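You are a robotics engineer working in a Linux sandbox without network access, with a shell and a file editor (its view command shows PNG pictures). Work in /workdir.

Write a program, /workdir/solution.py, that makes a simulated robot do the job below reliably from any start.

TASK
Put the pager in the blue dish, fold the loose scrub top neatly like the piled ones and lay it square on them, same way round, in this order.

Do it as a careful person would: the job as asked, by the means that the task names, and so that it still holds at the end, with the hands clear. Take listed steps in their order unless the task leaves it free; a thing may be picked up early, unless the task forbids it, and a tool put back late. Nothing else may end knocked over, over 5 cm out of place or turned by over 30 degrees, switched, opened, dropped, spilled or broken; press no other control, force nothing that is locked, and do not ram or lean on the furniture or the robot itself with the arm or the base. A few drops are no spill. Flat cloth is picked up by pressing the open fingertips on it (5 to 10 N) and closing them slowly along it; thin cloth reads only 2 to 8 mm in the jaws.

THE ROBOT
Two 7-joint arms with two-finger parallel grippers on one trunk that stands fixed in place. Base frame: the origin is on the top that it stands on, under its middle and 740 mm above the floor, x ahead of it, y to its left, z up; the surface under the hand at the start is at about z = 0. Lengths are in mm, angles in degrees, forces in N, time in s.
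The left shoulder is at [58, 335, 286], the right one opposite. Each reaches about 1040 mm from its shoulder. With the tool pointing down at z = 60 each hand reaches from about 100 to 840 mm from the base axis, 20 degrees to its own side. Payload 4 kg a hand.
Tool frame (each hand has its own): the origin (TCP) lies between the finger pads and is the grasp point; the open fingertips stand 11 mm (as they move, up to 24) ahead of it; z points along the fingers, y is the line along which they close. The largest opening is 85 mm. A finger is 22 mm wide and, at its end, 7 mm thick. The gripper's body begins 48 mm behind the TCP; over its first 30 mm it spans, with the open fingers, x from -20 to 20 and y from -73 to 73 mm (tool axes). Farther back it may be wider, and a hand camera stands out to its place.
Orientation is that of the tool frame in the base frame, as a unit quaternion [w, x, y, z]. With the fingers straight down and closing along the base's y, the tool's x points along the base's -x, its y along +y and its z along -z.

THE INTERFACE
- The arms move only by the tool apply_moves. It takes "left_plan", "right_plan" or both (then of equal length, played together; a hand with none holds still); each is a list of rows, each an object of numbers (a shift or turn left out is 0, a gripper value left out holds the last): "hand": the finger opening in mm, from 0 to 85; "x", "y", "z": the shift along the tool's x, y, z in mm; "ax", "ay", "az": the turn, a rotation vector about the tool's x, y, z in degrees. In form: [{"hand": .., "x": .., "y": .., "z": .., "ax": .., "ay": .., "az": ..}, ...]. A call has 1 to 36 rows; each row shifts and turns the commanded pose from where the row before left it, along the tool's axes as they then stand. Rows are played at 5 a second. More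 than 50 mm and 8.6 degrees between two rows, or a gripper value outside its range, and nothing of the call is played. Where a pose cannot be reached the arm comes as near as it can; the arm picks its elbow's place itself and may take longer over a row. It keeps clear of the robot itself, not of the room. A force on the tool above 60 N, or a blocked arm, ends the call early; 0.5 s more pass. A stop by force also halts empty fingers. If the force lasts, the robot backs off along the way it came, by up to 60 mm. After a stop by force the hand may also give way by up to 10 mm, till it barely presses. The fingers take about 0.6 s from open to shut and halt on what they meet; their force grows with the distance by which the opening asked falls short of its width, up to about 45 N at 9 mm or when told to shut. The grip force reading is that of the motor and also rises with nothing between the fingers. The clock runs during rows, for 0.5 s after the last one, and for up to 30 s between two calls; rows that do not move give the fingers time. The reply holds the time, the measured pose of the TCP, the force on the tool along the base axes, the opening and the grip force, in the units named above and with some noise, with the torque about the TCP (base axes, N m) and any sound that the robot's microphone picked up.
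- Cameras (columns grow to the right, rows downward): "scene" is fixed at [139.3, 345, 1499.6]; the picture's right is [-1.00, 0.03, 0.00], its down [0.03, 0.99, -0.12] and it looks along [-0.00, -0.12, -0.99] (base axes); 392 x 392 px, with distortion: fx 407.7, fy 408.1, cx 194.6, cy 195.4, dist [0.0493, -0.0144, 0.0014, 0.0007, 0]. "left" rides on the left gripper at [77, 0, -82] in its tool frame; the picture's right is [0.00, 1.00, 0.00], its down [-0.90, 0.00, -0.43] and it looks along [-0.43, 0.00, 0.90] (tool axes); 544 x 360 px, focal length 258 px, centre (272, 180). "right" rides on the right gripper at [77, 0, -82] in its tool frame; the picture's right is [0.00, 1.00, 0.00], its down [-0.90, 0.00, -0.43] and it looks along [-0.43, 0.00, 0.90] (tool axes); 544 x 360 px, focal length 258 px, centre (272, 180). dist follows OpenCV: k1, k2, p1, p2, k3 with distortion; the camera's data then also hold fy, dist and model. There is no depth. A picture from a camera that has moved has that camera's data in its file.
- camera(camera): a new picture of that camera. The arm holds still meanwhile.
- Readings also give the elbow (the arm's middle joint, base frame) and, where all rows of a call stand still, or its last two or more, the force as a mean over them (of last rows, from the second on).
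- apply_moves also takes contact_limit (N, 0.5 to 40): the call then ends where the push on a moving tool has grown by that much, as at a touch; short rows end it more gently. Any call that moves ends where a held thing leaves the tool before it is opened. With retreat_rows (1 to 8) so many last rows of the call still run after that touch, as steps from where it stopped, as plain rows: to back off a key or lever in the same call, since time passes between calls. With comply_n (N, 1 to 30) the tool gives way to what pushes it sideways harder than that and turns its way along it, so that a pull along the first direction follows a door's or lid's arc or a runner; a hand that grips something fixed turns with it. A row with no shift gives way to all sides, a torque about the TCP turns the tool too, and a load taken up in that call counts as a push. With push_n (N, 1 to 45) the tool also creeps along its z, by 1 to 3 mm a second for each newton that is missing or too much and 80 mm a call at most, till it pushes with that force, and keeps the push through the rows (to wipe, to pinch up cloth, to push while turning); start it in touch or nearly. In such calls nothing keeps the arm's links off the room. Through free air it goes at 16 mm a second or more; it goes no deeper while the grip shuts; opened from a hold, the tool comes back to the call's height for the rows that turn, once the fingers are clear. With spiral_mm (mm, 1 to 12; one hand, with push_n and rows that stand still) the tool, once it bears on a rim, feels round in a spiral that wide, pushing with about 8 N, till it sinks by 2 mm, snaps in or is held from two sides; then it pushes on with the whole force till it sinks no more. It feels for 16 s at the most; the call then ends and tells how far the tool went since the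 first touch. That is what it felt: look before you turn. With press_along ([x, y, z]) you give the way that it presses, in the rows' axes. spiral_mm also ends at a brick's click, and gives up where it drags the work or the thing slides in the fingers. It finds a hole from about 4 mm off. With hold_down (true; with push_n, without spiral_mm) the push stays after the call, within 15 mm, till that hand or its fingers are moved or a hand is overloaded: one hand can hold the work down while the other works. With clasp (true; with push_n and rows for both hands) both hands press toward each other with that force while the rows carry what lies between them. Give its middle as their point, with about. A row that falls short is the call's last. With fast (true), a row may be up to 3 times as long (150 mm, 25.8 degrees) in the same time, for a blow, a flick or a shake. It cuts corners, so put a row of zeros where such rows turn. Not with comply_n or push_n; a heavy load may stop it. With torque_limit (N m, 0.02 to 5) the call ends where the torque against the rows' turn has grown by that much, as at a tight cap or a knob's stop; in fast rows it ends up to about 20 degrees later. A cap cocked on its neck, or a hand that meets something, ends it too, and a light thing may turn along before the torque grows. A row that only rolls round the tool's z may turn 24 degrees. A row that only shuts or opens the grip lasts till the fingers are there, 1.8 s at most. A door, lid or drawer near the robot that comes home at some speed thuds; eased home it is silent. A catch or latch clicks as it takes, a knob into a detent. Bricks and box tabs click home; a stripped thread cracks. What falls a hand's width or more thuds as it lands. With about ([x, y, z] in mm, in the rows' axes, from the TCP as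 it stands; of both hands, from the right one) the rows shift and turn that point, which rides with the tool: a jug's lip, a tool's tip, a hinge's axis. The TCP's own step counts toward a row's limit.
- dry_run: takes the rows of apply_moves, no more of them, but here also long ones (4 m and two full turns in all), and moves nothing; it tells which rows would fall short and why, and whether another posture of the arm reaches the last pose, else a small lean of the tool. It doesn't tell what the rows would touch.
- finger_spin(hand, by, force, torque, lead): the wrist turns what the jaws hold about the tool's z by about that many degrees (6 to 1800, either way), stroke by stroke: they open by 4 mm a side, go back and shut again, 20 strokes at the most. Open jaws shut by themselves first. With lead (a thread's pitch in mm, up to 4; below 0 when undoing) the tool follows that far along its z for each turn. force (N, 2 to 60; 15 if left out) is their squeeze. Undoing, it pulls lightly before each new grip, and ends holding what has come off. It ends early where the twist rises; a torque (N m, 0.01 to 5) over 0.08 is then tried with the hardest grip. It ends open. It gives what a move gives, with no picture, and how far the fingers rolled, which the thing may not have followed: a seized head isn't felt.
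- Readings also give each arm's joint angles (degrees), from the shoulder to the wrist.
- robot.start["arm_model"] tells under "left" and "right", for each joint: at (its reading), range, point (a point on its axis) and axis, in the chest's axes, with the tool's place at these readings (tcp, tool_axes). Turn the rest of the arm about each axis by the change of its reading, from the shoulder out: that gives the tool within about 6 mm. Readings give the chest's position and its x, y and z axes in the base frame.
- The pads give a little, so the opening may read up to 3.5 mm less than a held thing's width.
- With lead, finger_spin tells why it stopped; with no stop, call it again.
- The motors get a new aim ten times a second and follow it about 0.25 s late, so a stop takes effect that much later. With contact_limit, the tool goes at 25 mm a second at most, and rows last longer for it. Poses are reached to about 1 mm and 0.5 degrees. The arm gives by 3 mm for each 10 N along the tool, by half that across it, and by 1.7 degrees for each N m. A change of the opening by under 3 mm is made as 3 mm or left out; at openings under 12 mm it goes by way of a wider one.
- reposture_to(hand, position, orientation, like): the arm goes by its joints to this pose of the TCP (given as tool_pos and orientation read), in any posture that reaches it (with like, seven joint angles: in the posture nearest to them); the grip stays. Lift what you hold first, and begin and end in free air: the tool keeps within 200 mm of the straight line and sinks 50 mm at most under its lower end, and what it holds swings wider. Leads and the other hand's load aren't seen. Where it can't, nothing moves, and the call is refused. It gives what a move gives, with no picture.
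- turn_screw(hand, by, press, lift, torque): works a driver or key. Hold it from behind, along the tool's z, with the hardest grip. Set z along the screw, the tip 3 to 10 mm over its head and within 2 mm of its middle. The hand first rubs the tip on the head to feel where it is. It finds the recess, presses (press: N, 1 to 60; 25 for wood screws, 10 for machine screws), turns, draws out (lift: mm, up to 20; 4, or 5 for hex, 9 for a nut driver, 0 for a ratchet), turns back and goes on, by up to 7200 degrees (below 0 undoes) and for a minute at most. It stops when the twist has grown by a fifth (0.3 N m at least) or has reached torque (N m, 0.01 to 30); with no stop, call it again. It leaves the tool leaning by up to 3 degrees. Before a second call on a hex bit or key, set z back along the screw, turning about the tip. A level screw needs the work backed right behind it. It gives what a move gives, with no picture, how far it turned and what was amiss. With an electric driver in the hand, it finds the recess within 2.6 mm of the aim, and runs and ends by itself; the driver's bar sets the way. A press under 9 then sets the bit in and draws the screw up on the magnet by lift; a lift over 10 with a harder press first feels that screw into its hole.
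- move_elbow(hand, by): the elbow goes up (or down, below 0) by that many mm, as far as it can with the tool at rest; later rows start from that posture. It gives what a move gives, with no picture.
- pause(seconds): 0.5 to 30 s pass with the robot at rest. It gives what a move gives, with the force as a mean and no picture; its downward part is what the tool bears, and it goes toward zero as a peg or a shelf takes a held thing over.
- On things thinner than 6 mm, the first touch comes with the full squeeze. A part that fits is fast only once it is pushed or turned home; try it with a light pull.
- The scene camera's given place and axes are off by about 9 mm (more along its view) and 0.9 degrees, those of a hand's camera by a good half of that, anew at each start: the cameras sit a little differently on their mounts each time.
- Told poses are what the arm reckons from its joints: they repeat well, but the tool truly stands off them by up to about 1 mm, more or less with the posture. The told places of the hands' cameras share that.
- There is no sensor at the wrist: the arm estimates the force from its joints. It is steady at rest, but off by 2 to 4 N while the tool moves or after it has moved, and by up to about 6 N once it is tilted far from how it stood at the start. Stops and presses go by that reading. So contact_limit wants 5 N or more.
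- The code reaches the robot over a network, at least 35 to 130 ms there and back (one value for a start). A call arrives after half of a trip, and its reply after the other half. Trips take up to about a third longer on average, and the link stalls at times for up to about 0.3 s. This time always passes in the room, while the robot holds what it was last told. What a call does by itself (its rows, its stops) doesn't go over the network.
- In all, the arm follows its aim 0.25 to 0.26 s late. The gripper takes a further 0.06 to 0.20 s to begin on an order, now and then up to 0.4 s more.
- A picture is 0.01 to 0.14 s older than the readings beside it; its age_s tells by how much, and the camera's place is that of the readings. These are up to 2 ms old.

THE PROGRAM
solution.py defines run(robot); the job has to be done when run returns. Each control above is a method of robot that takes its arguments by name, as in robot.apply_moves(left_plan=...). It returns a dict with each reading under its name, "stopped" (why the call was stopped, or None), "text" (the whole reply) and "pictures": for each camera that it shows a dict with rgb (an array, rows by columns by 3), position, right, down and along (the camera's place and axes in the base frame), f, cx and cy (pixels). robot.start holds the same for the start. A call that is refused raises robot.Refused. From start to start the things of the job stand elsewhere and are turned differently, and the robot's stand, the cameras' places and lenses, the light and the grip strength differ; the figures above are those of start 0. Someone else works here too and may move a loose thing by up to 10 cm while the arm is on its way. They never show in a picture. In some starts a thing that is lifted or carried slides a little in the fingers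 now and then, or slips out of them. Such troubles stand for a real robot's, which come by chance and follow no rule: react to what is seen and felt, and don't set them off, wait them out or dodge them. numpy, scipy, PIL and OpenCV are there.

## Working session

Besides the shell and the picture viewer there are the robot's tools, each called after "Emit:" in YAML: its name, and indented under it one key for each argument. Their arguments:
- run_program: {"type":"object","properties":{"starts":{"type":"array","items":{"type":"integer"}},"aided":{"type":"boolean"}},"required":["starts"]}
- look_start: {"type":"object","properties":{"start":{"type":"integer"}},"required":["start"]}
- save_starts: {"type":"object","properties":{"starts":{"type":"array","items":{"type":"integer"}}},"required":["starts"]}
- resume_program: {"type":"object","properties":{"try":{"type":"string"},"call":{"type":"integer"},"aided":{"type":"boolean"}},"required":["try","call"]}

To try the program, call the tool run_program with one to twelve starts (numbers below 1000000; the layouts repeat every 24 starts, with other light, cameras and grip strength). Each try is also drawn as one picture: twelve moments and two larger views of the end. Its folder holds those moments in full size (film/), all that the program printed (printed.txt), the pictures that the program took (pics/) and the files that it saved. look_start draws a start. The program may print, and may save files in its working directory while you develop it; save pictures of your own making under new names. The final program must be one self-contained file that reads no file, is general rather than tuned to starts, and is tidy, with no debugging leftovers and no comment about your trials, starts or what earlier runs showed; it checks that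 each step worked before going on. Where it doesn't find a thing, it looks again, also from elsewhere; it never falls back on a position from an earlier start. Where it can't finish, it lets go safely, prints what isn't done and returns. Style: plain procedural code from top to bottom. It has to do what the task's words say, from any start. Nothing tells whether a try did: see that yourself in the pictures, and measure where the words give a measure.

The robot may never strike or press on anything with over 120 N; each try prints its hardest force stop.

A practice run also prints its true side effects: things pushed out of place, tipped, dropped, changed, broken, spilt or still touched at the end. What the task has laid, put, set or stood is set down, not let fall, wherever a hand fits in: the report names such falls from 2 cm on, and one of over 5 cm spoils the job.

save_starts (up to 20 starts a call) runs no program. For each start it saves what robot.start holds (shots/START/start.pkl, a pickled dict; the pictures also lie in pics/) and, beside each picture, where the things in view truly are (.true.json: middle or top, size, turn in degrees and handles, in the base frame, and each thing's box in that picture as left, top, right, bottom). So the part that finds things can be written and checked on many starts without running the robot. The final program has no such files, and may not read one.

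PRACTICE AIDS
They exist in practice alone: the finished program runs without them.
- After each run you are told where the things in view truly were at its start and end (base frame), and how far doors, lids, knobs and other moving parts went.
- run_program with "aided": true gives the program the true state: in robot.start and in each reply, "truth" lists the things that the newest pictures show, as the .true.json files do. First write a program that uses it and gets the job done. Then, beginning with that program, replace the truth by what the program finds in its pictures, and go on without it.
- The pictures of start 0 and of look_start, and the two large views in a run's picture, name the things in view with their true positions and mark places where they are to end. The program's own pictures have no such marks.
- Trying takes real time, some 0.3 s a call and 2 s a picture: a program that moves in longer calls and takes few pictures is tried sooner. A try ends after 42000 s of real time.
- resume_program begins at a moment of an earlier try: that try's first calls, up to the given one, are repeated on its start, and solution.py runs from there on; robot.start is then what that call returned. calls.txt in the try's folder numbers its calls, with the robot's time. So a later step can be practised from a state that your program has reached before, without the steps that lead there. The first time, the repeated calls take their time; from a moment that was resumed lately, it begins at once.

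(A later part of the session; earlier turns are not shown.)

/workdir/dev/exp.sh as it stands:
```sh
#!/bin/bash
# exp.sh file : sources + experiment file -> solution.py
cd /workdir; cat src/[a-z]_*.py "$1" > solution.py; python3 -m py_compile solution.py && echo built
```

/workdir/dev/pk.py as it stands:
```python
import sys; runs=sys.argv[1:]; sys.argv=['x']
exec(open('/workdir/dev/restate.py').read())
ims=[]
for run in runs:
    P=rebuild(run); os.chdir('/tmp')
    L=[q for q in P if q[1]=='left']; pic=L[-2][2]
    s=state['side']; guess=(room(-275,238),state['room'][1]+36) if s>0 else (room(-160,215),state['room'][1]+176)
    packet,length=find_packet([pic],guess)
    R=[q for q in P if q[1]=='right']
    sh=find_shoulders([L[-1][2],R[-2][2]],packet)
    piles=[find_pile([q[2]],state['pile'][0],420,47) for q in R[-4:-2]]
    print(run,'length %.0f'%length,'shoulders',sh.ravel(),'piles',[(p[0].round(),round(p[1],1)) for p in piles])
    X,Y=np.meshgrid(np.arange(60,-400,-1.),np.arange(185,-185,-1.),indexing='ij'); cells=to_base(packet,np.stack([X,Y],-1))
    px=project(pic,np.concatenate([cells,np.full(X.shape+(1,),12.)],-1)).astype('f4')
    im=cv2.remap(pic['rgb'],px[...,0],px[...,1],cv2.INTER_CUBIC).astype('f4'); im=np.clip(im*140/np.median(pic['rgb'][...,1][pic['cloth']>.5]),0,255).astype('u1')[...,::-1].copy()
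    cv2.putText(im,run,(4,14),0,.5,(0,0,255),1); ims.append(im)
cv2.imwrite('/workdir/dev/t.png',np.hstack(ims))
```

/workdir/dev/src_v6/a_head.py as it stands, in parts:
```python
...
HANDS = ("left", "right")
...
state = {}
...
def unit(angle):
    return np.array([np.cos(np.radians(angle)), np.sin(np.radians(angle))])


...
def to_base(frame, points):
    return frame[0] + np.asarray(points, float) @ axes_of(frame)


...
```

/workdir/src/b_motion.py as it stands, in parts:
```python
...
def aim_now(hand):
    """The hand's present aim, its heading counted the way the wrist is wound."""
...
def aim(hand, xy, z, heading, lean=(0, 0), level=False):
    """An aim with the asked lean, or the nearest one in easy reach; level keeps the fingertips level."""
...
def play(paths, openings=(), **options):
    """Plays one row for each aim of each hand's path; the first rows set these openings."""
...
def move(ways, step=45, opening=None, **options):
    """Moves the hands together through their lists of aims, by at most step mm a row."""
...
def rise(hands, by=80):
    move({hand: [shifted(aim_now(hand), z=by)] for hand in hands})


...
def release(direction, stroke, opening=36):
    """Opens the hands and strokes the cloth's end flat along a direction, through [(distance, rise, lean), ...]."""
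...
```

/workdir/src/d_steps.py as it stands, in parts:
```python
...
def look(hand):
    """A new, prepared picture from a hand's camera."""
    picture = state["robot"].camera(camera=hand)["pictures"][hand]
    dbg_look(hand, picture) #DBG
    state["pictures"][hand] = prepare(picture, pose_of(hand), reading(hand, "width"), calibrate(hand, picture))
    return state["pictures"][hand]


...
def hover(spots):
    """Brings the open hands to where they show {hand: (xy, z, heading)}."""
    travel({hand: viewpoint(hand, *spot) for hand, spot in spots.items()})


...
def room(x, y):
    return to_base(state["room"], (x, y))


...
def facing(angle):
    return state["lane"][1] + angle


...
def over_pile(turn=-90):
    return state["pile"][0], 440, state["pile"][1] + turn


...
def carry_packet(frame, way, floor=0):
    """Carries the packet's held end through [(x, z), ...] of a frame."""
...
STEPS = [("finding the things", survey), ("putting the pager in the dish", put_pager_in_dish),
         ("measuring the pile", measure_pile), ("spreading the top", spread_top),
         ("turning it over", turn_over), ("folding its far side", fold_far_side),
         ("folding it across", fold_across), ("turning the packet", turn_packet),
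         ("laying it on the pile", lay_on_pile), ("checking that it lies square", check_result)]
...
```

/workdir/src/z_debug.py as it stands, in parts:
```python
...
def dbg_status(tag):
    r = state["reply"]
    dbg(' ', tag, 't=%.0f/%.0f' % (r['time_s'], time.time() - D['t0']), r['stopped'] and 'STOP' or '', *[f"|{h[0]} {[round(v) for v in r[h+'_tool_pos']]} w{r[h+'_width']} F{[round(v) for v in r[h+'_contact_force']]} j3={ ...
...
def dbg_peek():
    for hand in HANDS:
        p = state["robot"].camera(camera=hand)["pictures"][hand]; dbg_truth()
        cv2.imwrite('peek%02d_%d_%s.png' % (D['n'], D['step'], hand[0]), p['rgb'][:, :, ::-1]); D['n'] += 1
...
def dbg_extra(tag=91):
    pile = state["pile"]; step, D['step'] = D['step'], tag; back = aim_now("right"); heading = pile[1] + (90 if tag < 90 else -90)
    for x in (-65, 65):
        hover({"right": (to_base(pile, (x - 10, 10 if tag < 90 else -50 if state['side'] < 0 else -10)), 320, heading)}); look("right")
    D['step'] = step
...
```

View /workdir/dev/t.png

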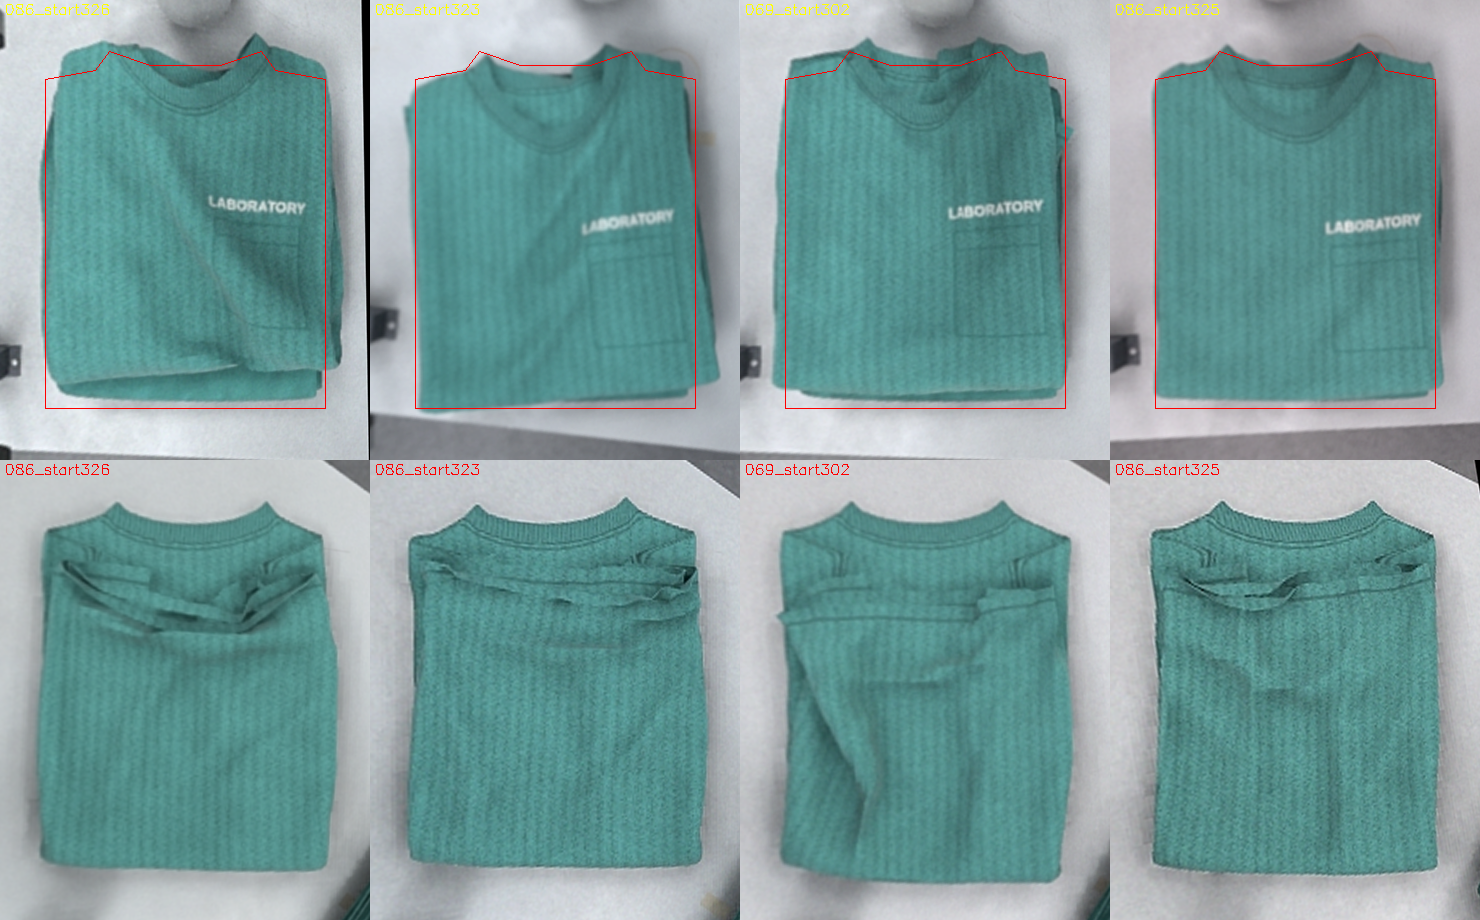

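```bash
cd /workdir; python3 dev/pk.py 086_start326 086_start323 086_start322 085_start318 085_start319 085_start320 085_start321 2>&1 | grep -E "^0|packet L"; tail -32 runs/086_start326/calls.txt | tr '\n' ';'; echo; tail -32 runs/086_start325/calls.txt | tr '\n' ';'; cat dev/restate.py; ls runs/086_start326/film
```

```text
  packet L 365 W 291 282 [[   6.5  143.5]
086_start326 length 349 shoulders [   0.5  144.5    0.5 -143.5] piles [(array([ 336., -332.]), np.float64(182.3)), (array([ 337., -314.]), np.float64(182.5))]
  packet L 366 W 296 285 [[  -1.5  147.5]
086_start323 length 345 shoulders [  -0.5  147.5    2.5 -144.5] piles [(array([ 369., -344.]), np.float64(186.9)), (array([ 367., -337.]), np.float64(187.1))]
  packet L 372 W 296 297 [[   4.5  152.5]
086_start322 length 354 shoulders [   1.5  151.5    5.5 -150.5] piles [(array([ 384., -312.]), np.float64(174.3)), (array([ 379., -311.]), np.float64(174.4))]
  packet L 373 W 286 283 [[   0.5  145.5]
085_start318 length 354 shoulders [  -1.5  144.5    1.5 -142.5] piles [(array([ 360., -329.]), np.float64(181.9)), (array([ 355., -324.]), np.float64(182.2))]
  packet L 367 W 301 295 [[   6.5  149.5]
085_start319 length 350 shoulders [   4.5  153.5    0.5 -142.5] piles [(array([ 365., -315.]), np.float64(184.7)), (array([ 367., -307.]), np.float64(184.8))]
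  packet L 371 W 278 281 [[   1.5  140.5]
085_start320 length 353 shoulders [   1.5  144.5    5.5 -144.5] piles [(array([ 400., -304.]), np.float64(180.6)), (array([ 396., -297.]), np.float64(180.8))]
  packet L 367 W 289 279 [[   4.5  141.5]
085_start321 length 350 shoulders [  -1.5  144.5   -0.5 -137.5] piles [(array([ 371., -337.]), np.float64(185.8)), (array([ 371., -327.]), np.float64(185.8))]
67 150.5 s apply_moves;68 156.2 s apply_moves;69 156.3 s camera;70 156.4 s camera;71 159.1 s apply_moves;72 161.0 s apply_moves;73 162.9 s apply_moves;74 164.0 s apply_moves;75 167.0 s apply_moves;76 168.5 s apply_moves;77 172.1 s apply_moves;78 173.2 s apply_moves;79 176.9 s apply_moves;80 181.0 s reposture_to;81 181.0 s camera;82 186.6 s apply_moves;83 186.7 s camera;84 186.8 s camera;85 194.2 s apply_moves;86 194.2 s camera;87 194.3 s camera;88 197.6 s apply_moves;89 200.9 s apply_moves;90 204.6 s apply_moves;91 206.6 s apply_moves;92 210.1 s apply_moves;93 212.7 s apply_moves;94 213.8 s apply_moves;95 217.2 s apply_moves;96 218.2 s apply_moves;97 223.9 s apply_moves;98 224.0 s camera;
64 149.2 s apply_moves;65 155.1 s apply_moves;66 155.2 s camera;67 155.3 s camera;68 158.0 s apply_moves;69 159.0 s apply_moves;70 161.7 s apply_moves;71 162.7 s apply_moves;72 165.8 s apply_moves;73 167.2 s apply_moves;74 171.1 s apply_moves;75 172.8 s apply_moves;76 176.6 s apply_moves;77 181.5 s reposture_to;78 181.8 s camera;79 187.4 s apply_moves;80 187.5 s camera;81 187.6 s camera;82 192.6 s apply_moves;83 192.7 s camera;84 192.8 s camera;85 196.0 s apply_moves;86 199.4 s apply_moves;87 203.2 s apply_moves;88 206.1 s apply_moves;89 210.4 s apply_moves;90 213.0 s apply_moves;91 214.1 s apply_moves;92 216.7 s apply_moves;93 217.7 s apply_moves;94 224.1 s apply_moves;95 224.2 s camera;"""restate.py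 RUN.. : rebuild state6.pk / state8.pk of a final-build run from its pictures (for debug resumes)"""
exec(open('/workdir/dev/off.py').read())
def pics_of(run):
    out=[]; E={'left':[],'right':[]}
    for f in sorted(glob.glob(f'/workdir/runs/{run}/pics/*.png')):
        h=f.split('_')[-1][:-4]
        if h=='scene' or '/000_' in f: continue
        p=raw(f); pose=tool_of(p)
        if len(E[h])<3:
            e=mount_error(p,pose,85.2)
            if e is not None: E[h].append(e)
        out.append((f.split('/')[-1],h,p,pose))
    return [(n,h,prepare(p,pose,85.2,np.median(E[h],0)),pose) for n,h,p,pose in out],E
def rebuild(run):
    P,E=pics_of(run); S=[P[0][2],P[1][2]]; state.clear()
    state['mount errors']=E; state['edge']=find_table_edge(S); pile=find_pile(S,(450,0),850,50) or find_pile([q[2] for q in P[2:4]],(450,0),850,50)
    for n,h,p,pose in P[2:]:
        if h=='right' and 400<pose[0][2]<470:
            q=find_pile([p],pile[0],420,50)
            if q: pile=q; break
    set_room(state['edge'],pile); dish=find_dish(S,(450,0),850) or find_dish([q[2] for q in P[2:6]],(450,0),850)
    for n,h,p,pose in P[2:12]:
        if 200<pose[0][2]<240: dish=find_dish([p],dish[0] if dish else pose[0][:2],300) or dish
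    state['dish']=dish; state['pile height']=57.5; set_lane(); state['body']=(lane(135,666),facing(90))
    return P
if __name__=='__main__' and sys.argv[0].endswith('restate.py'):
    for run in sys.argv[1:]:
        P=rebuild(run); print(run,state['lane'],state['side'],state['pile'])
        pickle.dump(dict(state),open(f'/workdir/runs/{run}/state6.pk','wb'))
        if state['side']<0: state['packet']=(room(-160,215),state['room'][1]+176)
        else: state['packet']=(room(-275,238),state['room'][1]+36)
        pickle.dump(dict(state),open(f'/workdir/runs/{run}/state8.pk','wb'))
00_0s.png
01_11s.png
02_32s.png
03_44s.png
04_64s.png
05_80s.png
06_105s.png
07_121s.png
08_151s.png
09_168s.png
10_205s.png
11_224s.png
```

View /workdir/runs/086_start326/film.png

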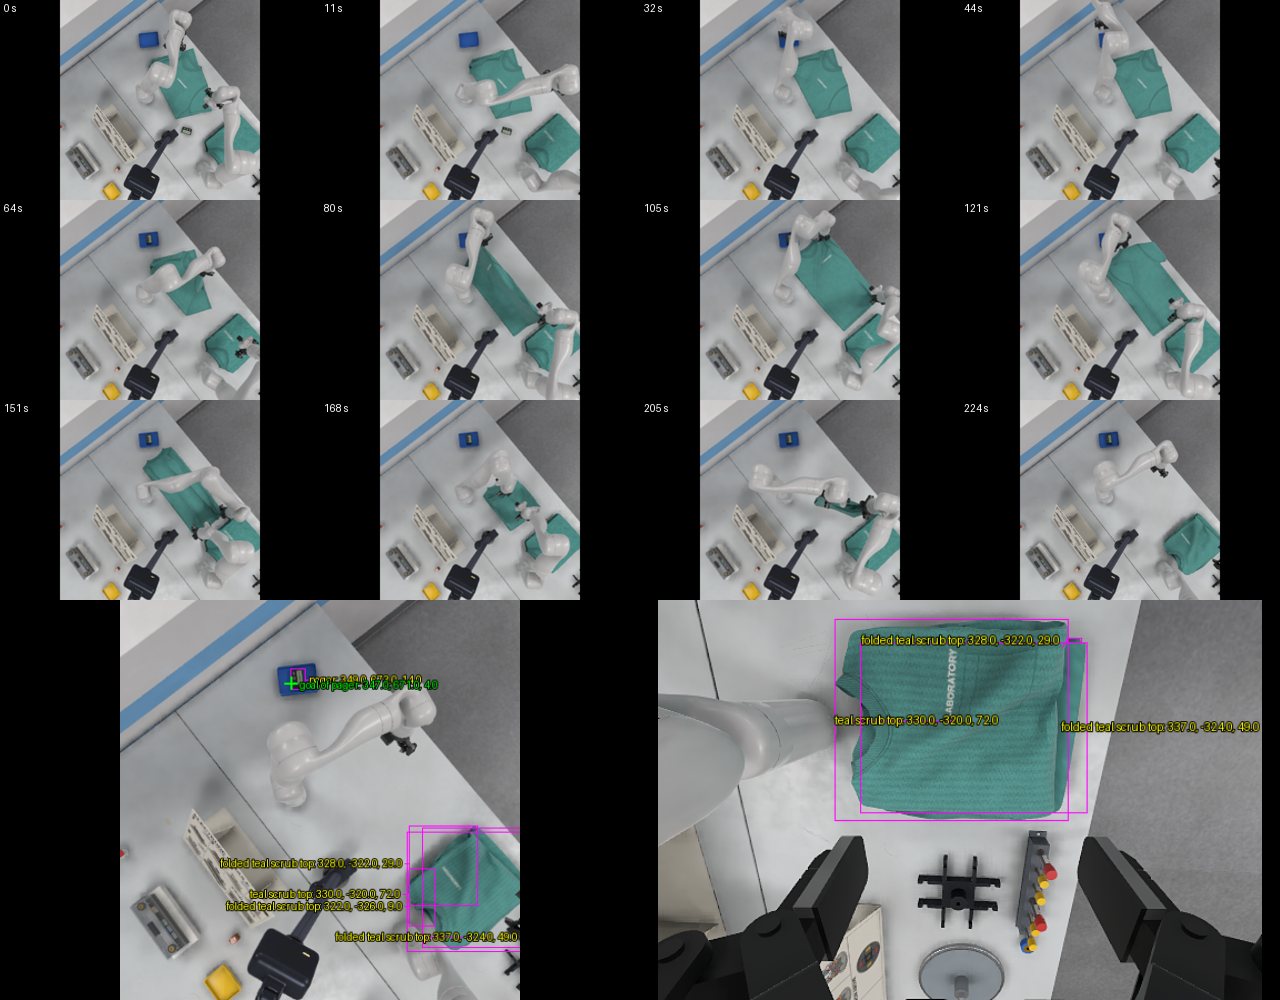

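```bash
cd /workdir; cat > dev/relaims.py <<'E'
import sys; sys.argv=['x']
exec(open('/workdir/dev/off.py').read())
np.set_printoptions(precision=0,suppress=True,linewidth=200)
for (x,y,yaw) in ((337,-324,92),(349,-311,95),(358,-327,92),(367,-340,96),(367,-321,87),(400,-301,90),(380,-315,84)):
    state.clear(); pile=(np.array([x,y],float),yaw+90.); state['room']=(np.array([598.,-160]),0.)
    length=350; inside=10; opening=85; floor=57.5; half=102; hang=length-inside-opening
    fold=(to_base(pile,(8-length/2,-4)),pile[1]+180)
    print((x,y,yaw))
    for hand,yy in (('left',half),('right',-half)):
        out=[]
        for xx,z in [(30, hang + 25), (20, hang - 10), (-25, hang - 55),(-120, hang - 130), (70 - hang, 90), (-hang, 25)]:
            a=aim(hand,to_base(fold,(xx,yy)),24+floor+z,fold[1]-90); out.append(a)
        way=unit(pile[1]); now=a
        for d,z,lean in [(44, 0, 12), (88 + inside, -4, 24), (123 + inside, -12, 24)]:
            out.append(aim(hand,now[:2]+d*way,now[2]+z,now[3],now[4:]+lean*way))
        print('  ',hand,' '.join(str(a[4:]) for a in out), out[-4][:3], out[-1][:3])
E
python3 dev/relaims.py
```

```text
(337, -324, 92)
   left [ 14. -14.] [ 10. -12.] [ 6. -6.] [0. 0.] [0. 0.] [0. 0.] [-12.  -0.] [-24.  -1.] [-24.  -1.] [ 245. -221.  106.] [ 112. -226.   94.]
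   right [0. 0.] [0. 0.] [0. 0.] [0. 0.] [0. 0.] [-4.  4.] [-16.   4.] [-28.   3.] [-32.   7.] [ 252. -425.  106.] [ 120. -430.   94.]
(349, -311, 95)
   left [ 12. -14.] [ 10. -10.] [ 2. -6.] [0. 0.] [0. 0.] [0. 0.] [-12.  -1.] [-24.  -2.] [-24.  -2.] [ 252. -213.  106.] [ 120. -225.   94.]
   right [0. 0.] [0. 0.] [0. 0.] [0. 0.] [0. 0.] [-2.  2.] [-14.   1.] [-26.  -0.] [-30.   2.] [ 270. -416.  106.] [ 137. -428.   94.]
(358, -327, 92)
   left [ 16. -16.] [ 12. -14.] [  4. -10.] [0. 0.] [0. 0.] [0. 0.] [-12.  -0.] [-24.  -1.] [-24.  -1.] [ 266. -224.  106.] [ 133. -229.   94.]
   right [0. 0.] [0. 0.] [0. 0.] [0. 0.] [0. 0.] [-2.  0.] [-14.  -0.] [-26.  -1.] [-30.   1.] [ 273. -428.  106.] [ 141. -433.   94.]
(367, -340, 96)
   left [ 16. -16.] [ 12. -14.] [ 8. -8.] [0. 0.] [0. 0.] [0. 0.] [-12.  -1.] [-24.  -3.] [-24.  -3.] [ 268. -244.  106.] [ 136. -258.   94.]
   right [0. 0.] [0. 0.] [0. 0.] [0. 0.] [0. 0.] [0. 0.] [-12.  -1.] [-24.  -3.] [-26.  -3.] [ 290. -447.  106.] [ 157. -461.   94.]
(367, -321, 87)
   left [ 18. -18.] [ 14. -16.] [  8. -10.] [0. 0.] [0. 0.] [0. 0.] [-12.   1.] [-24.   1.] [-24.   1.] [ 285. -211.  106.] [ 152. -204.   94.]
   right [0. 0.] [0. 0.] [0. 0.] [0. 0.] [0. 0.] [-2.  2.] [-14.   3.] [-26.   3.] [-30.   5.] [ 274. -414.  106.] [ 141. -407.   94.]
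(400, -301, 90)
   left [ 18. -18.] [ 14. -16.] [  8. -10.] [0. 0.] [0. 0.] [0. 0.] [-12.   0.] [-24.   0.] [-24.   0.] [ 312. -195.  106.] [ 179. -195.   94.]
   right [0. 0.] [0. 0.] [0. 0.] [0. 0.] [0. 0.] [0. 0.] [-12.   0.] [-24.   0.] [-24.   0.] [ 312. -399.  106.] [ 179. -399.   94.]
(380, -315, 84)
   left [ 20. -20.] [ 16. -18.] [ 10. -12.] [0. 0.] [0. 0.] [0. 0.] [-12.   1.] [-24.   3.] [-24.   3.] [ 304. -200.  106.] [ 171. -186.   94.]
   right [0. 0.] [0. 0.] [0. 0.] [0. 0.] [0. 0.] [-2.  0.] [-14.   1.] [-26.   3.] [-30.   3.] [ 282. -403.  106.] [ 150. -389.   94.]
```

```bash
cd /workdir; python3 dev/fin.py 068_start300:394,-320,90 068_start301:367,-321,87 075_start310:400,-301,90 075_start311:393,-304,88 075_start312:349,-311,95 081_start314:398,-302,90 | grep -v pile; cp dev/t.png dev/t1.png; python3 dev/fin.py 085_start318:358,-327,92 085_start319:365,-313,94 085_start320:398,-302,90 085_start321:371,-333,95 086_start322:380,-315,84 086_start325:367,-321,87 | grep -v pile;  python3 - <<'E'
import cv2,numpy as np
a=cv2.imread('/workdir/dev/t1.png');b=cv2.imread('/workdir/dev/t.png')
cv2.imwrite('/workdir/dev/t.png',cv2.resize(np.vstack([a,b]),None,fx=.8,fy=.8,interpolation=cv2.INTER_AREA))
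E
```

```text
068_start300 seen-true [ 2.5 -2.1] -0.1
   end  x -189..173 y -141..146 | fold -187 left 142/145 right -140/-141 | L 362 W 287
068_start301 seen-true [ 4.2 -2.9] 0.9
   end  x -187..175 y -155..154 | fold -186 left 144/153 right -151/-139 | L 363 W 309
075_start310 seen-true [-1.1 -3.1] 0.9
   end  x -176..183 y -148..153 | fold -172 left 152/149 right -144/-140 | L 359 W 301
075_start311 seen-true [-0.4 -1.2] 1.3
   end  x -187..181 y -156..154 | fold -183 left 146/152 right -152/-138 | L 368 W 310
075_start312 seen-true [ 3.1 -1.8] 0.5
   end  x -172..185 y -146..154 | fold -170 left 151/152 right -145/-137 | L 358 W 300
081_start314 seen-true [ 4.6 -2.7] 0.6
   end  x -182..172 y -136..155 | fold -172 left 155/146 right -136/-134 | L 354 W 291
085_start318 seen-true [ 3.4 -3. ] 0.3
   end  x -174..186 y -145..158 | fold -172 left 157/148 right -137/-144 | L 360 W 303
085_start319 seen-true [-2.8 -6. ] 0.9
   end  x -181..183 y -158..152 | fold -172 left 137/149 right -157/-143 | L 364 W 310
085_start320 seen-true [ 1.8 -4.8] 0.8
   end  x -182..184 y -151..140 | fold -179 left 135/140 right -149/-145 | L 366 W 291
085_start321 seen-true [-0.4 -6.3] 0.6
   end  x -179..184 y -157..144 | fold -177 left 138/142 right -155/-137 | L 363 W 302
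086_start322 seen-true [ 1.4 -3.8] 0.4
   end  x -174..177 y -154..147 | fold -173 left 144/146 right -152/-144 | L 352 W 301
086_start325 seen-true [ 1.7 -5.2] 0.9
   end  x -170..184 y -147..142 | fold -168 left 137/140 right -145/-141 | L 353 W 289
```

View /workdir/dev/t.png

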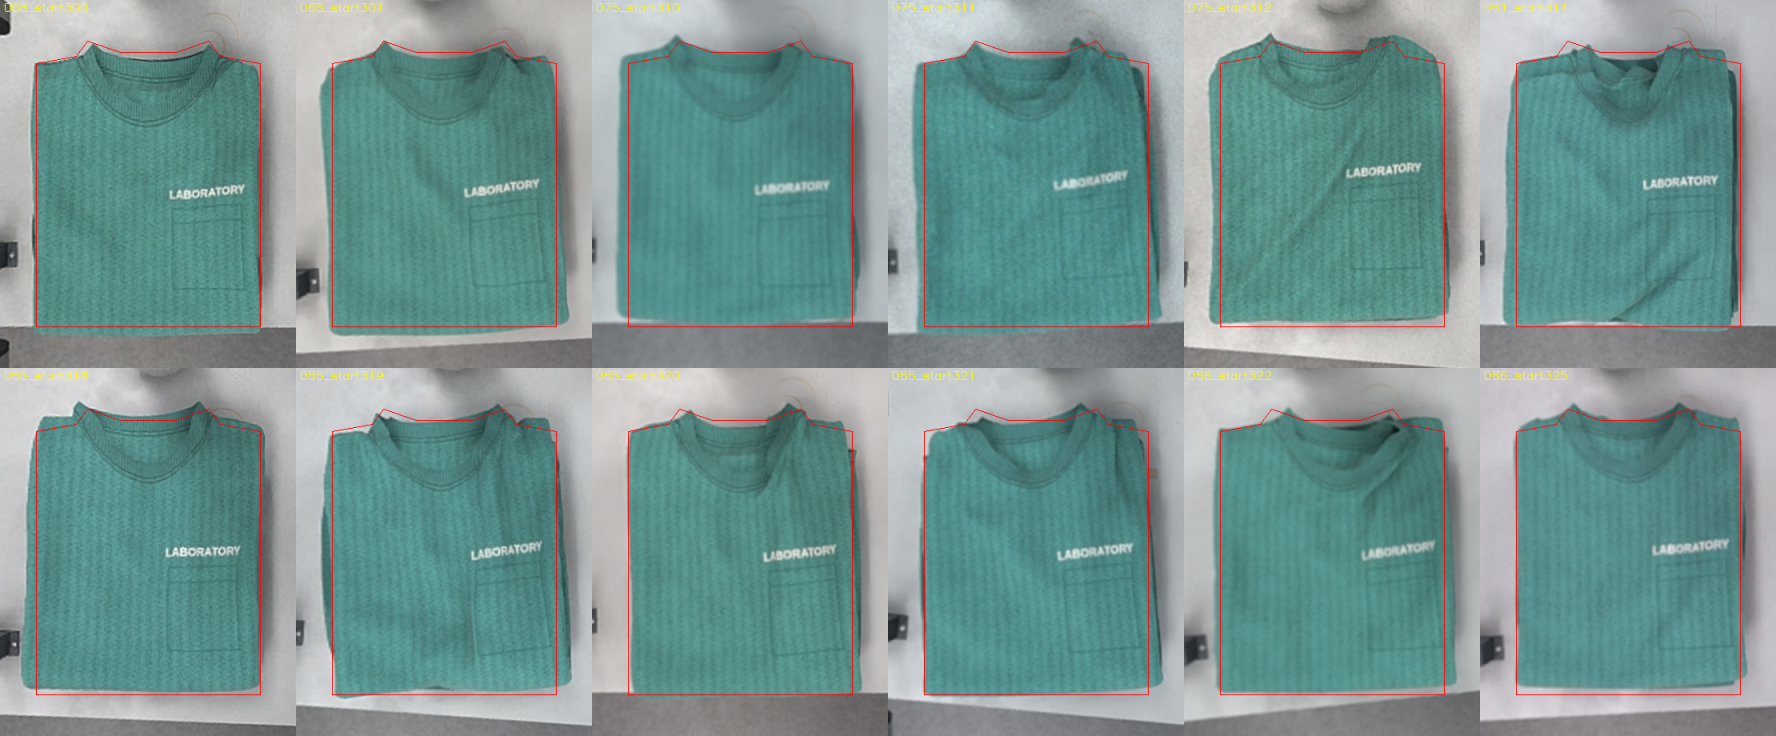

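```bash
cd /workdir; grep -h "pile height" runs/*/log.txt | awk '{print $3}' | tr '\n' ' '; echo; cat dev/x_307c.py; grep -n "def raw" -A12 dev/off.py; cat runs/086_start326/pics/$(ls runs/086_start326/pics | grep right.json | tail -1)
```

```text
58.8 57.6 58.2 58.2 55.6 55.7 55.8 57.5 58.2 56.2 58.5 58.0 57.5 58.9 55.9 58.3 56.2 57.4 57.9 56.2 56.5 57.6 56.5 58.3 57.4 57.3 57.2 57.4 58.0 56.8 56.8 58.2 58.5 58.1 57.9 
RESUME = ('070_start307', 9)
def x_step():
    state["pinches"] = {}
    pile, floor, half, opening, length, hang = state["pile"], state["pile height"], 101.5, 85, 352, 237
    state["grips"] = {"left": (half, 42), "right": (-half, 0)}
    fold = (to_base(pile, (-5 - length / 2, 0)), pile[1] + 180)
    carry_packet(fold, [(-120, hang - 130), (70 - hang, 90), (14 - hang, 76)], floor)
    unpinch(pile[1], opening, floor)
    hover({"left": (room(-200, 400), 300, facing(0))})
    dbg_extra(81)
    for y in (-half - 10, half + 10):
        stroke = [(to_base(pile, (x, y)), pile[1] + 90) for x in np.linspace(104, 142, 9)]
        press_and_slide({"right": stroke}, floor + 7, 5, 0)
    dbg_extra(91)
STEPS[9] = ("x", x_step)
6:def raw(f):
7-    if f.endswith('.pkl'): return pickle.load(open(f,'rb'))
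8-    p={k:(np.array(v) if isinstance(v,list) else v) for k,v in json.load(open(f[:-4]+'.json')).items()}
9-    p['rgb']=cv2.imread(f)[:,:,::-1].copy(); return p
10-def cam_axes(p): return np.stack([p['right'],p['down'],p['along']],1)
11-def mount(start,hand):
12-    p=start['pictures'][hand]; q=start[hand+'_orientation']; R=Rotation.from_quat([*q[1:],q[0]]).as_matrix()
13-    return R.T@(p['position']-np.array(start[hand+'_tool_pos'])),R.T@cam_axes(p)
14-def tool_of(p,m=(np.array([77,0,-82.]),TC)):
15-    R=cam_axes(p)@np.linalg.inv(m[1]); return p['position']-R@m[0],R
16-SURVEYS=[192,29,30,32,34,36,38,46,75,39,40,43]
17-def survey_pics(s,fix=True):
18-    out=[]
{"position": [334.6, -256.7, 529.0], "right": [0.9988, 0.0495, -0.0035], "down": [0.0478, -0.9429, 0.3296], "along": [0.0131, -0.3294, -0.9441], "f": 257.5, "cx": 272.0, "cy": 180.0, "age_s": 0.04}
```

```bash
cd /workdir; python3 dev/restate.py 086_start326 086_start323 >/dev/null 2>&1; cp runs/086_start326/state8.pk runs/086_start326/state9.pk; cat > dev/x_326.py <<'E'
RESUME = ('086_start326', 9)
def x_step():
    state["pinches"] = {}
    pile = state["pile"] = (np.array([336.5, -323.]), 182.4)
    floor, half, opening, length, inside = 57.0, 102, 85, 349, 8
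    hang = length - inside - opening
    state["grips"] = {"left": (half, 0), "right": (-half, 0)}
    dbg_status('resumed')
    fold = (to_base(pile, (8 - length / 2, -4)), pile[1] + 180)
    carry_packet(fold, [(30, hang + 70), (30, hang + 25), (20, hang - 10), (-25, hang - 55)], floor)
    carry_packet(fold, [(-120, hang - 130), (70 - hang, 90), (-hang, 25)], floor)
    dbg_peek()
    direction, stroke, opening = pile[1], [(44, 0, 12), (88 + inside, -4, 24), (123 + inside, -12, 24)], 36
    play({hand: [aim_now(hand)] for hand in HANDS}, [opening]); dbg_status('opened')
    way, starts = unit(direction), {hand: aim_now(hand) for hand in HANDS}
    for d, z, lean in stroke:
        move({hand: [aim(hand, now[:2] + d * way, now[2] + z, now[3], now[4:] + lean * way)] for hand, now in starts.items()}, 15)
        dbg_status('stroke'); dbg_peek()
    rise(HANDS, 85)
    hover({"left": (room(-200, 400), 300, facing(0)), "right": over_pile()}); look("right")
    dbg_extra(91)
STEPS[9] = ("x", x_step)
E
sed -i 's/^STOP = .*/STOP = 99/' src/z_debug.py; dev/exp.sh dev/x_326.py
```

```text
built
```

Emit:
resume_program:
  try: "086_start326"
  call: 91
  aided: true

```text
start 326: the program ran to its end; ended at 232 s after 22 calls; force stops 0; side effects: none; picture: runs/092_start326/film.png
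truly, at the start (base frame, mm): pager middle [136.0, -50.0, 10.0], turned 125.0 degrees; dish top [347.0, 670.0, 4.0], turned 58.0 degrees; teal scrub top middle [326.0, 270.0, 7.0], its own corners (two of the hem, then the upper outer ends) [[574.0, 408.0, 2.0], [377.0, -47.0, 2.0], [393.0, -36.0, 5.0], [277.0, 330.0, 9.0]], the middle of its top edge [511.0, 331.0, 6.0], 49% lying open; blue dish middle [347.0, 670.0, 13.0], turned 58.0 degrees; folded teal scrub top middle [337.0, -324.0, 49.0], turned 92.0 degrees; folded teal scrub top middle [328.0, -322.0, 29.0], turned 93.0 degrees; folded teal scrub top middle [322.0, -326.0, 9.0], turned 90.0 degrees
truly, at the end (base frame, mm): pager middle [349.0, 673.0, 14.0], turned -122.0 degrees; dish top [347.0, 671.0, 4.0], turned 58.0 degrees; teal scrub top middle [343.0, -316.0, 70.0], its own corners (two of the hem, then the upper outer ends) [[213.0, -388.0, 71.0], [202.0, -278.0, 75.0], [295.0, -365.0, 74.0], [295.0, -412.0, 68.0]], the middle of its top edge [167.0, -328.0, 61.0], 29% lying open; folded teal scrub top middle [337.0, -324.0, 49.0], turned 92.0 degrees; folded teal scrub top middle [328.0, -322.0, 29.0], turned 93.0 degrees; folded teal scrub top middle [322.0, -326.0, 9.0], turned 90.0 degrees; short yellow sample tube middle [497.0, -583.0, 46.0], turned 90.0 degrees
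The pager is in the dish and the folded top lies on the pile.
```

```bash
cd /workdir; cut -c1-260 runs/092_start326/log.txt; cat dev/sheet.py dev/hmap.py | head -50; ls runs/092_start326
```

```text
== 9 x calls 0 t=207/1142
  resumed t=207/1142  |l [364, -33, 453] w9.0 F[0, 0, -1] j3=-5 |r [430, -226, 454] w8.2 F[-1, 2, 0] j3=54
  carried t=210/1188  |l [471, -210, 284] w9.0 F[-1, 0, 0] j3=-8 |r [481, -414, 282] w8.2 F[0, 0, 1] j3=59
  carried t=212/1229  |l [243, -220, 106] w9.0 F[0, -1, 1] j3=-7 |r [252, -425, 107] w8.2 F[2, 0, 3] j3=56
   TRUE H- (247 -392 103) H+ (236 -274 105) T+ (296 -366 73) T- (294 -412 67) neck (270 -325 95) top 124
   CORNERS ((-170 127 66) (-147 -165 64) (92 -146 88) (96 134 77)) neck (66 0) H ((92 65) (98 -53)) 0.25
  opened t=214/1248  |l [242, -220, 105] w35.9 F[0, 1, 0] j3=-8 |r [253, -425, 106] w35.9 F[0, -1, 2] j3=56
  stroke t=215/1262  |l [203, -222, 105] w35.9 F[0, 0, 0] j3=-14 |r [213, -427, 106] w35.9 F[2, 0, 1] j3=59
   TRUE H- (214 -389 72) H+ (203 -278 71) T+ (297 -366 74) T- (295 -412 68) neck (180 -327 61) top 101
   CORNERS ((-170 127 66) (-147 -165 63) (154 -137 92) (147 119 83)) neck (156 -2) H ((125 60) (131 -50)) 0.28
  stroke t=216/1280  |l [154, -223, 98] w35.9 F[0, -1, 2] j3=-18 |r [165, -429, 101] w35.9 F[2, 0, 0] j3=58
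   TRUE H- (213 -388 71) H+ (202 -278 76) T+ (295 -365 74) T- (295 -412 68) neck (168 -328 61) top 95
   CORNERS ((-166 127 75) (-144 -166 69) (161 -139 67) (158 123 62)) neck (168 -2) H ((126 59) (132 -50)) 0.29
  stroke t=218/1294  |l [118, -225, 92] w35.9 F[2, 0, 1] j3=-19 |r [131, -430, 91] w35.9 F[1, 0, 1] j3=56
   untwist right [ 336. -323.  440.   92.   -0.    6.] (79.3 -17.1 61.7 87.8 9.3 99.1 75.3)
   -> (-2.5 -4.2 3 86.6 -5.7 98.7 97.1)
  mount right [-5.7  7.2  4.4  0. ]
  mount right [-5.3  7.   3.9  0. ]
"""sheet.py cols RUN:NN .. : looks/peeks by number -> dev/t.png"""
import sys,glob,pickle,cv2,numpy as np
cols=int(sys.argv[1]); ims=[]
for a in sys.argv[2:]:
    run,ns=a.split(':')
    for n in ns.split(','):
        f=glob.glob(f'/workdir/runs/{run}/????{int(n):02d}_*')[0]
        im=cv2.imread(f) if f.endswith('png') else pickle.load(open(f,'rb'))[0]['rgb'][:,:,::-1].copy()
        cv2.putText(im,run[-3:]+' '+f.split('/')[-1],(4,16),0,.5,(0,255,255),1); ims.append(im)
while len(ims)%cols: ims.append(ims[0]*0)
W=np.vstack([np.hstack(ims[i:i+cols]) for i in range(0,len(ims),cols)])
if cols>2: W=cv2.resize(W,None,fx=.8,fy=.8,interpolation=cv2.INTER_AREA)
cv2.imwrite('/workdir/dev/t.png',W)
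"""height.py RUN.. -> dev/h.png : stereo height map (mm above the pile) from the last two step-9 looks"""
exec(open('/workdir/dev/off.py').read())
ims=[]
for run,tag in [(r,t) for r in sys.argv[1:] for t in sorted({f.split('_')[-2] for f in glob.glob(f'/workdir/runs/{r}/look*_[89][0-9]_r.pkl')})]:
    st=pickle.load(open(f'/workdir/runs/{run}/state9.pk','rb')); pile=st['pile']; z0=st['pile height']
    P=[lookpic(f) for f in sorted(glob.glob(f'/workdir/runs/{run}/look*_{tag}_r.pkl'))[-2:]]
    X,Y=np.meshgrid(np.arange(230,-230,-1.),np.arange(185,-185,-1.),indexing='ij'); cells=to_base(pile,np.stack([X,Y],-1))
    zs=np.arange(-12,70,1.5); S=[]; G=[]
    for z in zs:
        I=[]
        for p in P:
            px=project(p,np.concatenate([cells,np.full(X.shape+(1,),float(z+z0))],-1)).astype('f4')
            g=cv2.remap(np.log(p['rgb'].astype('f4').mean(2)+10),px[...,0],px[...,1],cv2.INTER_CUBIC); I.append(g-cv2.GaussianBlur(g,(0,0),5))
        G.append(cv2.remap(P[1]['rgb'],px[...,0],px[...,1],cv2.INTER_CUBIC))
        b=lambda a: cv2.GaussianBlur(a,(0,0),7)
        S.append(cv2.GaussianBlur(b(I[0]*I[1])/np.sqrt(b(I[0]**2)*b(I[1]**2)+1e-9),(0,0),2))
    S=np.array(S); k=S.argmax(0); H=zs[k]; ok=S.max(0)>.35
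    ortho=np.take_along_axis(np.array(G),k[None,...,None],0)[0]
    inner=(abs(Y)<125)&(X>-165)&(X<130)&ok
    print(run,tag,'height pct 5/50/95/99',np.percentile(H[inner],[5,50,95,99]),'std %.1f'%H[inner].std())
    im=cv2.applyColorMap(np.clip(H*255/50,0,255).astype('u1'),cv2.COLORMAP_JET); im[~ok]=0
    pts=np.array([[185-y,230-x] for x,y in PILE_OUTLINE]).astype('i4'); cv2.polylines(im,[pts],False,(255,255,255),1)
    for h in range(0,51,10): cv2.putText(im,str(h),(4+h*5,452),0,.5,[int(c) for c in cv2.applyColorMap(np.array([[h*255//50]],'u1'),cv2.COLORMAP_JET)[0,0]],2)
    o=np.clip(ortho*140./np.median(P[1]['rgb'][...,1][P[1]['cloth']>.5]),0,255).astype('u1')[...,::-1].copy(); p=P[1]; px=project(p,np.concatenate([cells,np.full(X.shape+(1,),float(z0+16))],-1)).astype('f4'); flat=np.clip(cv2.remap(p['rgb'],px[...,0],px[...,1],cv2.INTER_CUBIC)*140./np.median(p['rgb'][...,1][p['cloth']>.5]),0,255).astype('u1')[...,::-1].copy(); cv2.polylines(flat,[pts],False,(0,0,255),1); cv2.putText(flat,run+' '+tag,(4,14),0,.5,(0,255,255),1); ims.append(np.vstack([flat,im]))
cv2.imwrite('/workdir/dev/t.png',np.hstack(ims))
calls.txt
film
film.png
log.txt
look08_9_r.pkl
look09_91_r.pkl
look10_91_r.pkl
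peek00_9_l.png
peek01_9_r.png
peek02_9_l.png
peek03_9_r.png
peek04_9_l.png
peek05_9_r.png
peek06_9_l.png
peek07_9_r.png
pics
printed.txt
solution.py
state9.pk
```

```bash
cd /workdir; python3 dev/hmap.py 092_start326; cp dev/t.png dev/t1.png; python3 dev/sheet.py 2 092_start326:0,1,2,3,6,7; python3 - <<'E'
import cv2,numpy as np
a=cv2.imread('/workdir/dev/t1.png');b=cv2.imread('/workdir/dev/t.png')
a=np.vstack([a,np.zeros((b.shape[0]-a.shape[0],a.shape[1],3),'u1')])
cv2.imwrite('/workdir/dev/t.png',np.hstack([a,b]))
E
```

```text
092_start326 91 height pct 5/50/95/99 [12.  19.5 67.5 69. ] std 16.2
```

View /workdir/dev/t.png

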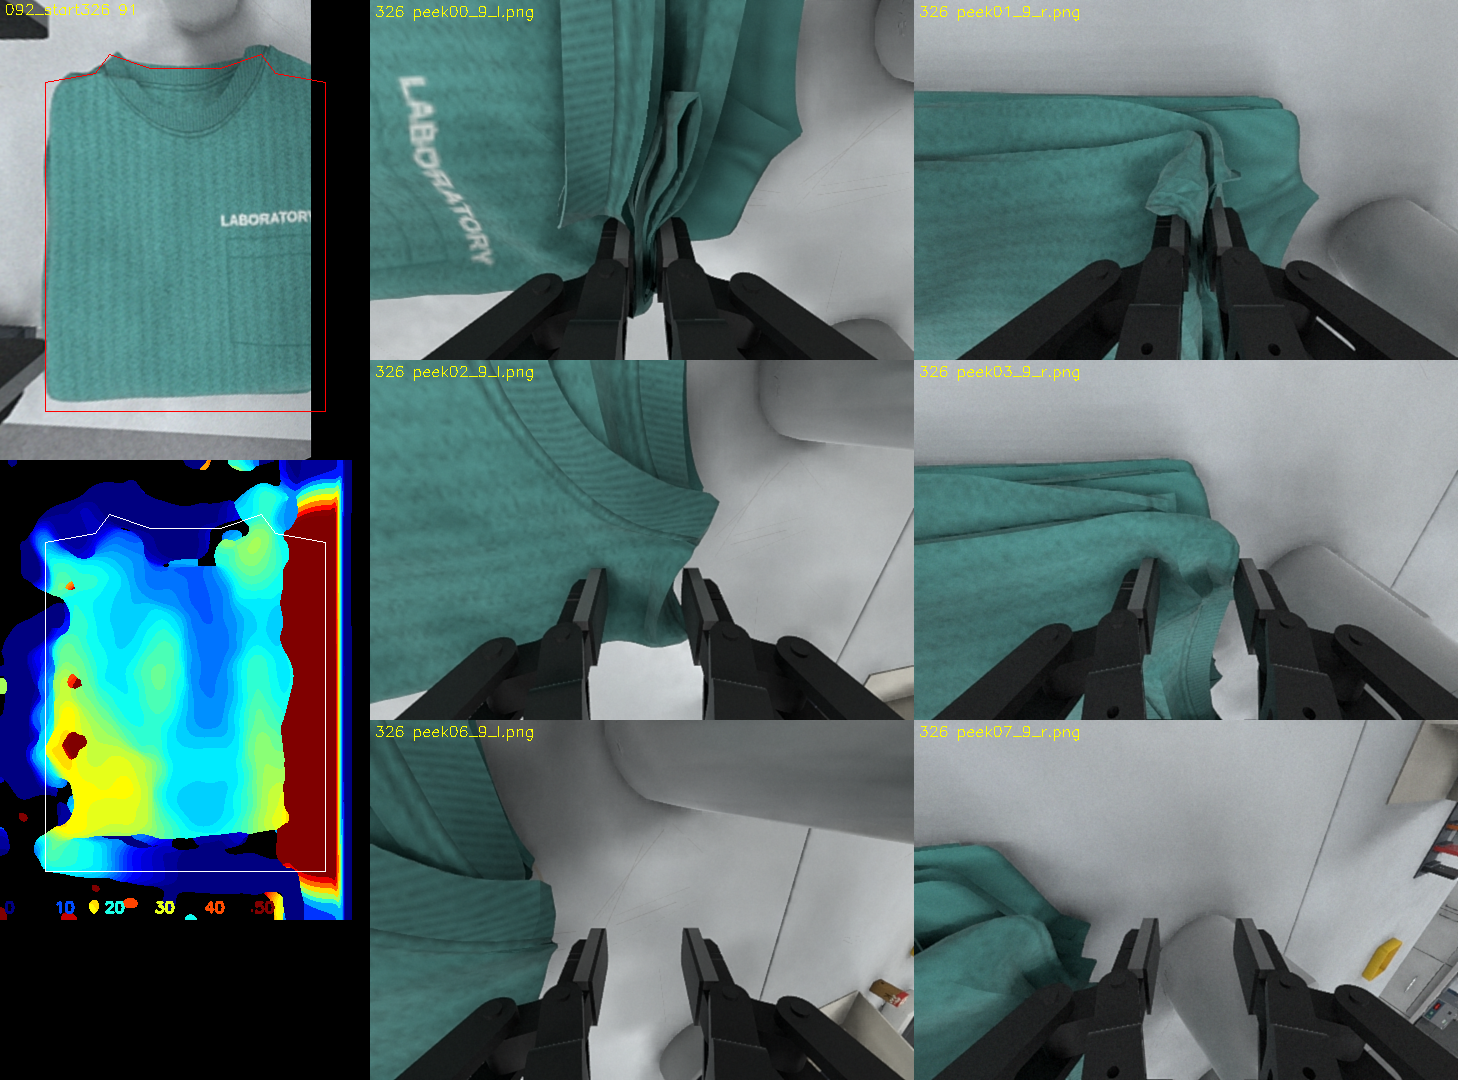

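```bash
cd /workdir; python3 - <<'E'
s=open('dev/x_326.py').read()
a=s.index("    carry_packet(fold, [(30, hang + 70)"); b=s.index("    hover({\"left\"")
s=s[:a]+'''    dbg_peek()
    for way in ([(30, hang + 70)], [(30, hang + 25)], [(20, hang - 10)], [(-25, hang - 55)], [(-120, hang - 130)], [(70 - hang, 90), (-hang, 25)]):
        carry_packet(fold, way, floor); dbg_peek()
    release(pile[1], [(44, 0, 12), (88 + inside, -4, 24), (123 + inside, -12, 24)])
'''+s[b:]
s=s.replace("    dbg_extra(91)\n","")
open('dev/x_326b.py','w').write(s)
E
dev/exp.sh dev/x_326b.py
```

```text
built
```

Emit:
resume_program:
  try: "086_start326"
  call: 91
  aided: true

```text
start 326: the program ran to its end; ended at 231 s after 26 calls; force stops 0; side effects: none; picture: runs/093_start326/film.png
truly, at the start (base frame, mm): pager middle [136.0, -50.0, 10.0], turned 125.0 degrees; dish top [347.0, 670.0, 4.0], turned 58.0 degrees; teal scrub top middle [326.0, 270.0, 7.0], its own corners (two of the hem, then the upper outer ends) [[574.0, 408.0, 2.0], [377.0, -47.0, 2.0], [393.0, -36.0, 5.0], [277.0, 330.0, 9.0]], the middle of its top edge [511.0, 331.0, 6.0], 49% lying open; blue dish middle [347.0, 670.0, 13.0], turned 58.0 degrees; folded teal scrub top middle [337.0, -324.0, 49.0], turned 92.0 degrees; folded teal scrub top middle [328.0, -322.0, 29.0], turned 93.0 degrees; folded teal scrub top middle [322.0, -326.0, 9.0], turned 90.0 degrees
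truly, at the end (base frame, mm): pager middle [349.0, 673.0, 14.0], turned -122.0 degrees; dish top [347.0, 671.0, 4.0], turned 58.0 degrees; teal scrub top middle [340.0, -316.0, 71.0], its own corners (two of the hem, then the upper outer ends) [[210.0, -389.0, 67.0], [199.0, -278.0, 72.0], [290.0, -366.0, 74.0], [291.0, -411.0, 68.0]], the middle of its top edge [176.0, -323.0, 61.0], 29% lying open; folded teal scrub top middle [337.0, -324.0, 49.0], turned 92.0 degrees; folded teal scrub top middle [328.0, -322.0, 29.0], turned 93.0 degrees; folded teal scrub top middle [322.0, -326.0, 9.0], turned 90.0 degrees
The pager is in the dish and the folded top lies on the pile.
```

```bash
cd /workdir; cut -c1-200 runs/093_start326/log.txt | grep -v TRUE; python3 dev/sheet.py 4 093_start326:0,1,2,3,4,5,6,7,8,9,10,14
```

```text
== 9 x calls 0 t=207/29
  resumed t=207/29  |l [364, -33, 453] w9.0 F[0, 0, -1] j3=-5 |r [430, -226, 454] w8.2 F[-1, 2, 0] j3=54
   CORNERS ((-112 -57 433) (-36 -335 222) (7 -318 204) (-63 -49 186)) neck (-91 -193) H ((-84 -122) (-49 -233)) 0.06
  carried t=209/69  |l [522, -204, 405] w9.0 F[-3, -1, -4] j3=-7 |r [537, -412, 406] w8.2 F[-1, 0, 1] j3=57
   CORNERS ((-216 126 217) (-228 -137 291) (-179 -145 163) (-163 131 135)) neck (-214 -3) H ((-191 65) (-184 -56)) 0.05
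   CORNERS ((-213 126 217) (-228 -136 291) (-175 -146 150) (-159 131 136)) neck (-215 -2) H ((-191 65) (-183 -55)) 0.06
  carried t=210/88  |l [523, -204, 361] w9.0 F[-3, -1, -2] j3=-6 |r [536, -413, 362] w8.2 F[0, 1, 1] j3=58
   CORNERS ((-226 -141 246) (-173 -149 106) (-155 129 91) (-199 136 339)) neck (-215 -1) H ((-191 66) (-184 -55)) 0.06
  carried t=211/105  |l [515, -205, 327] w9.0 F[0, -1, -2] j3=-7 |r [527, -413, 327] w8.2 F[0, 0, 1] j3=58
   CORNERS ((-211 132 70) (-216 -152 83) (-162 -149 90) (-136 124 83)) neck (-206 -2) H ((-182 65) (-175 -55)) 0.07
  carried t=212/124  |l [473, -209, 282] w9.0 F[-1, 0, 0] j3=-8 |r [482, -415, 282] w8.2 F[0, 0, 1] j3=59
   CORNERS ((-213 132 54) (-216 -152 52) (-136 -145 259) (-129 146 192)) neck (-162 -1) H ((-136 65) (-133 -53)) 0.1
   CORNERS ((-213 132 54) (-216 -152 52) (-138 -148 211) (-129 147 192)) neck (-162 -1) H ((-136 65) (-133 -53)) 0.1
  carried t=214/155  |l [378, -215, 208] w9.0 F[-1, 0, -1] j3=-7 |r [387, -419, 208] w8.2 F[0, 1, 0] j3=63
   CORNERS ((-209 132 58) (-212 -150 56) (-39 -147 168) (-41 144 145)) neck (-68 -1) H ((-42 64) (-37 -53)) 0.17
   CORNERS ((-209 131 59) (-206 -157 52) (-39 -147 168) (-41 144 145)) neck (-68 -1) H ((-42 64) (-37 -53)) 0.17
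  carried t=216/193  |l [242, -220, 107] w9.0 F[0, 0, 1] j3=-7 |r [253, -426, 107] w8.2 F[3, 2, 3] j3=56
   CORNERS ((-169 124 78) (-156 -159 77) (93 -147 89) (95 135 77)) neck (66 0) H ((92 66) (99 -53)) 0.25
   untwist right [ 336. -323.  440.   92.   -0.    6.] (79.6 -17.3 62.4 87.5 9.2 99.2 75.8)
   -> (-3.6 -4.5 1.8 86.8 -5.5 98.4 97)
   CORNERS ((-160 123 79) (-140 -167 74) (165 -138 66) (165 122 66)) neck (160 -6) H ((129 60) (135 -50)) 0.29
  mount right [-5.6  7.1  3.9  0.1]
```

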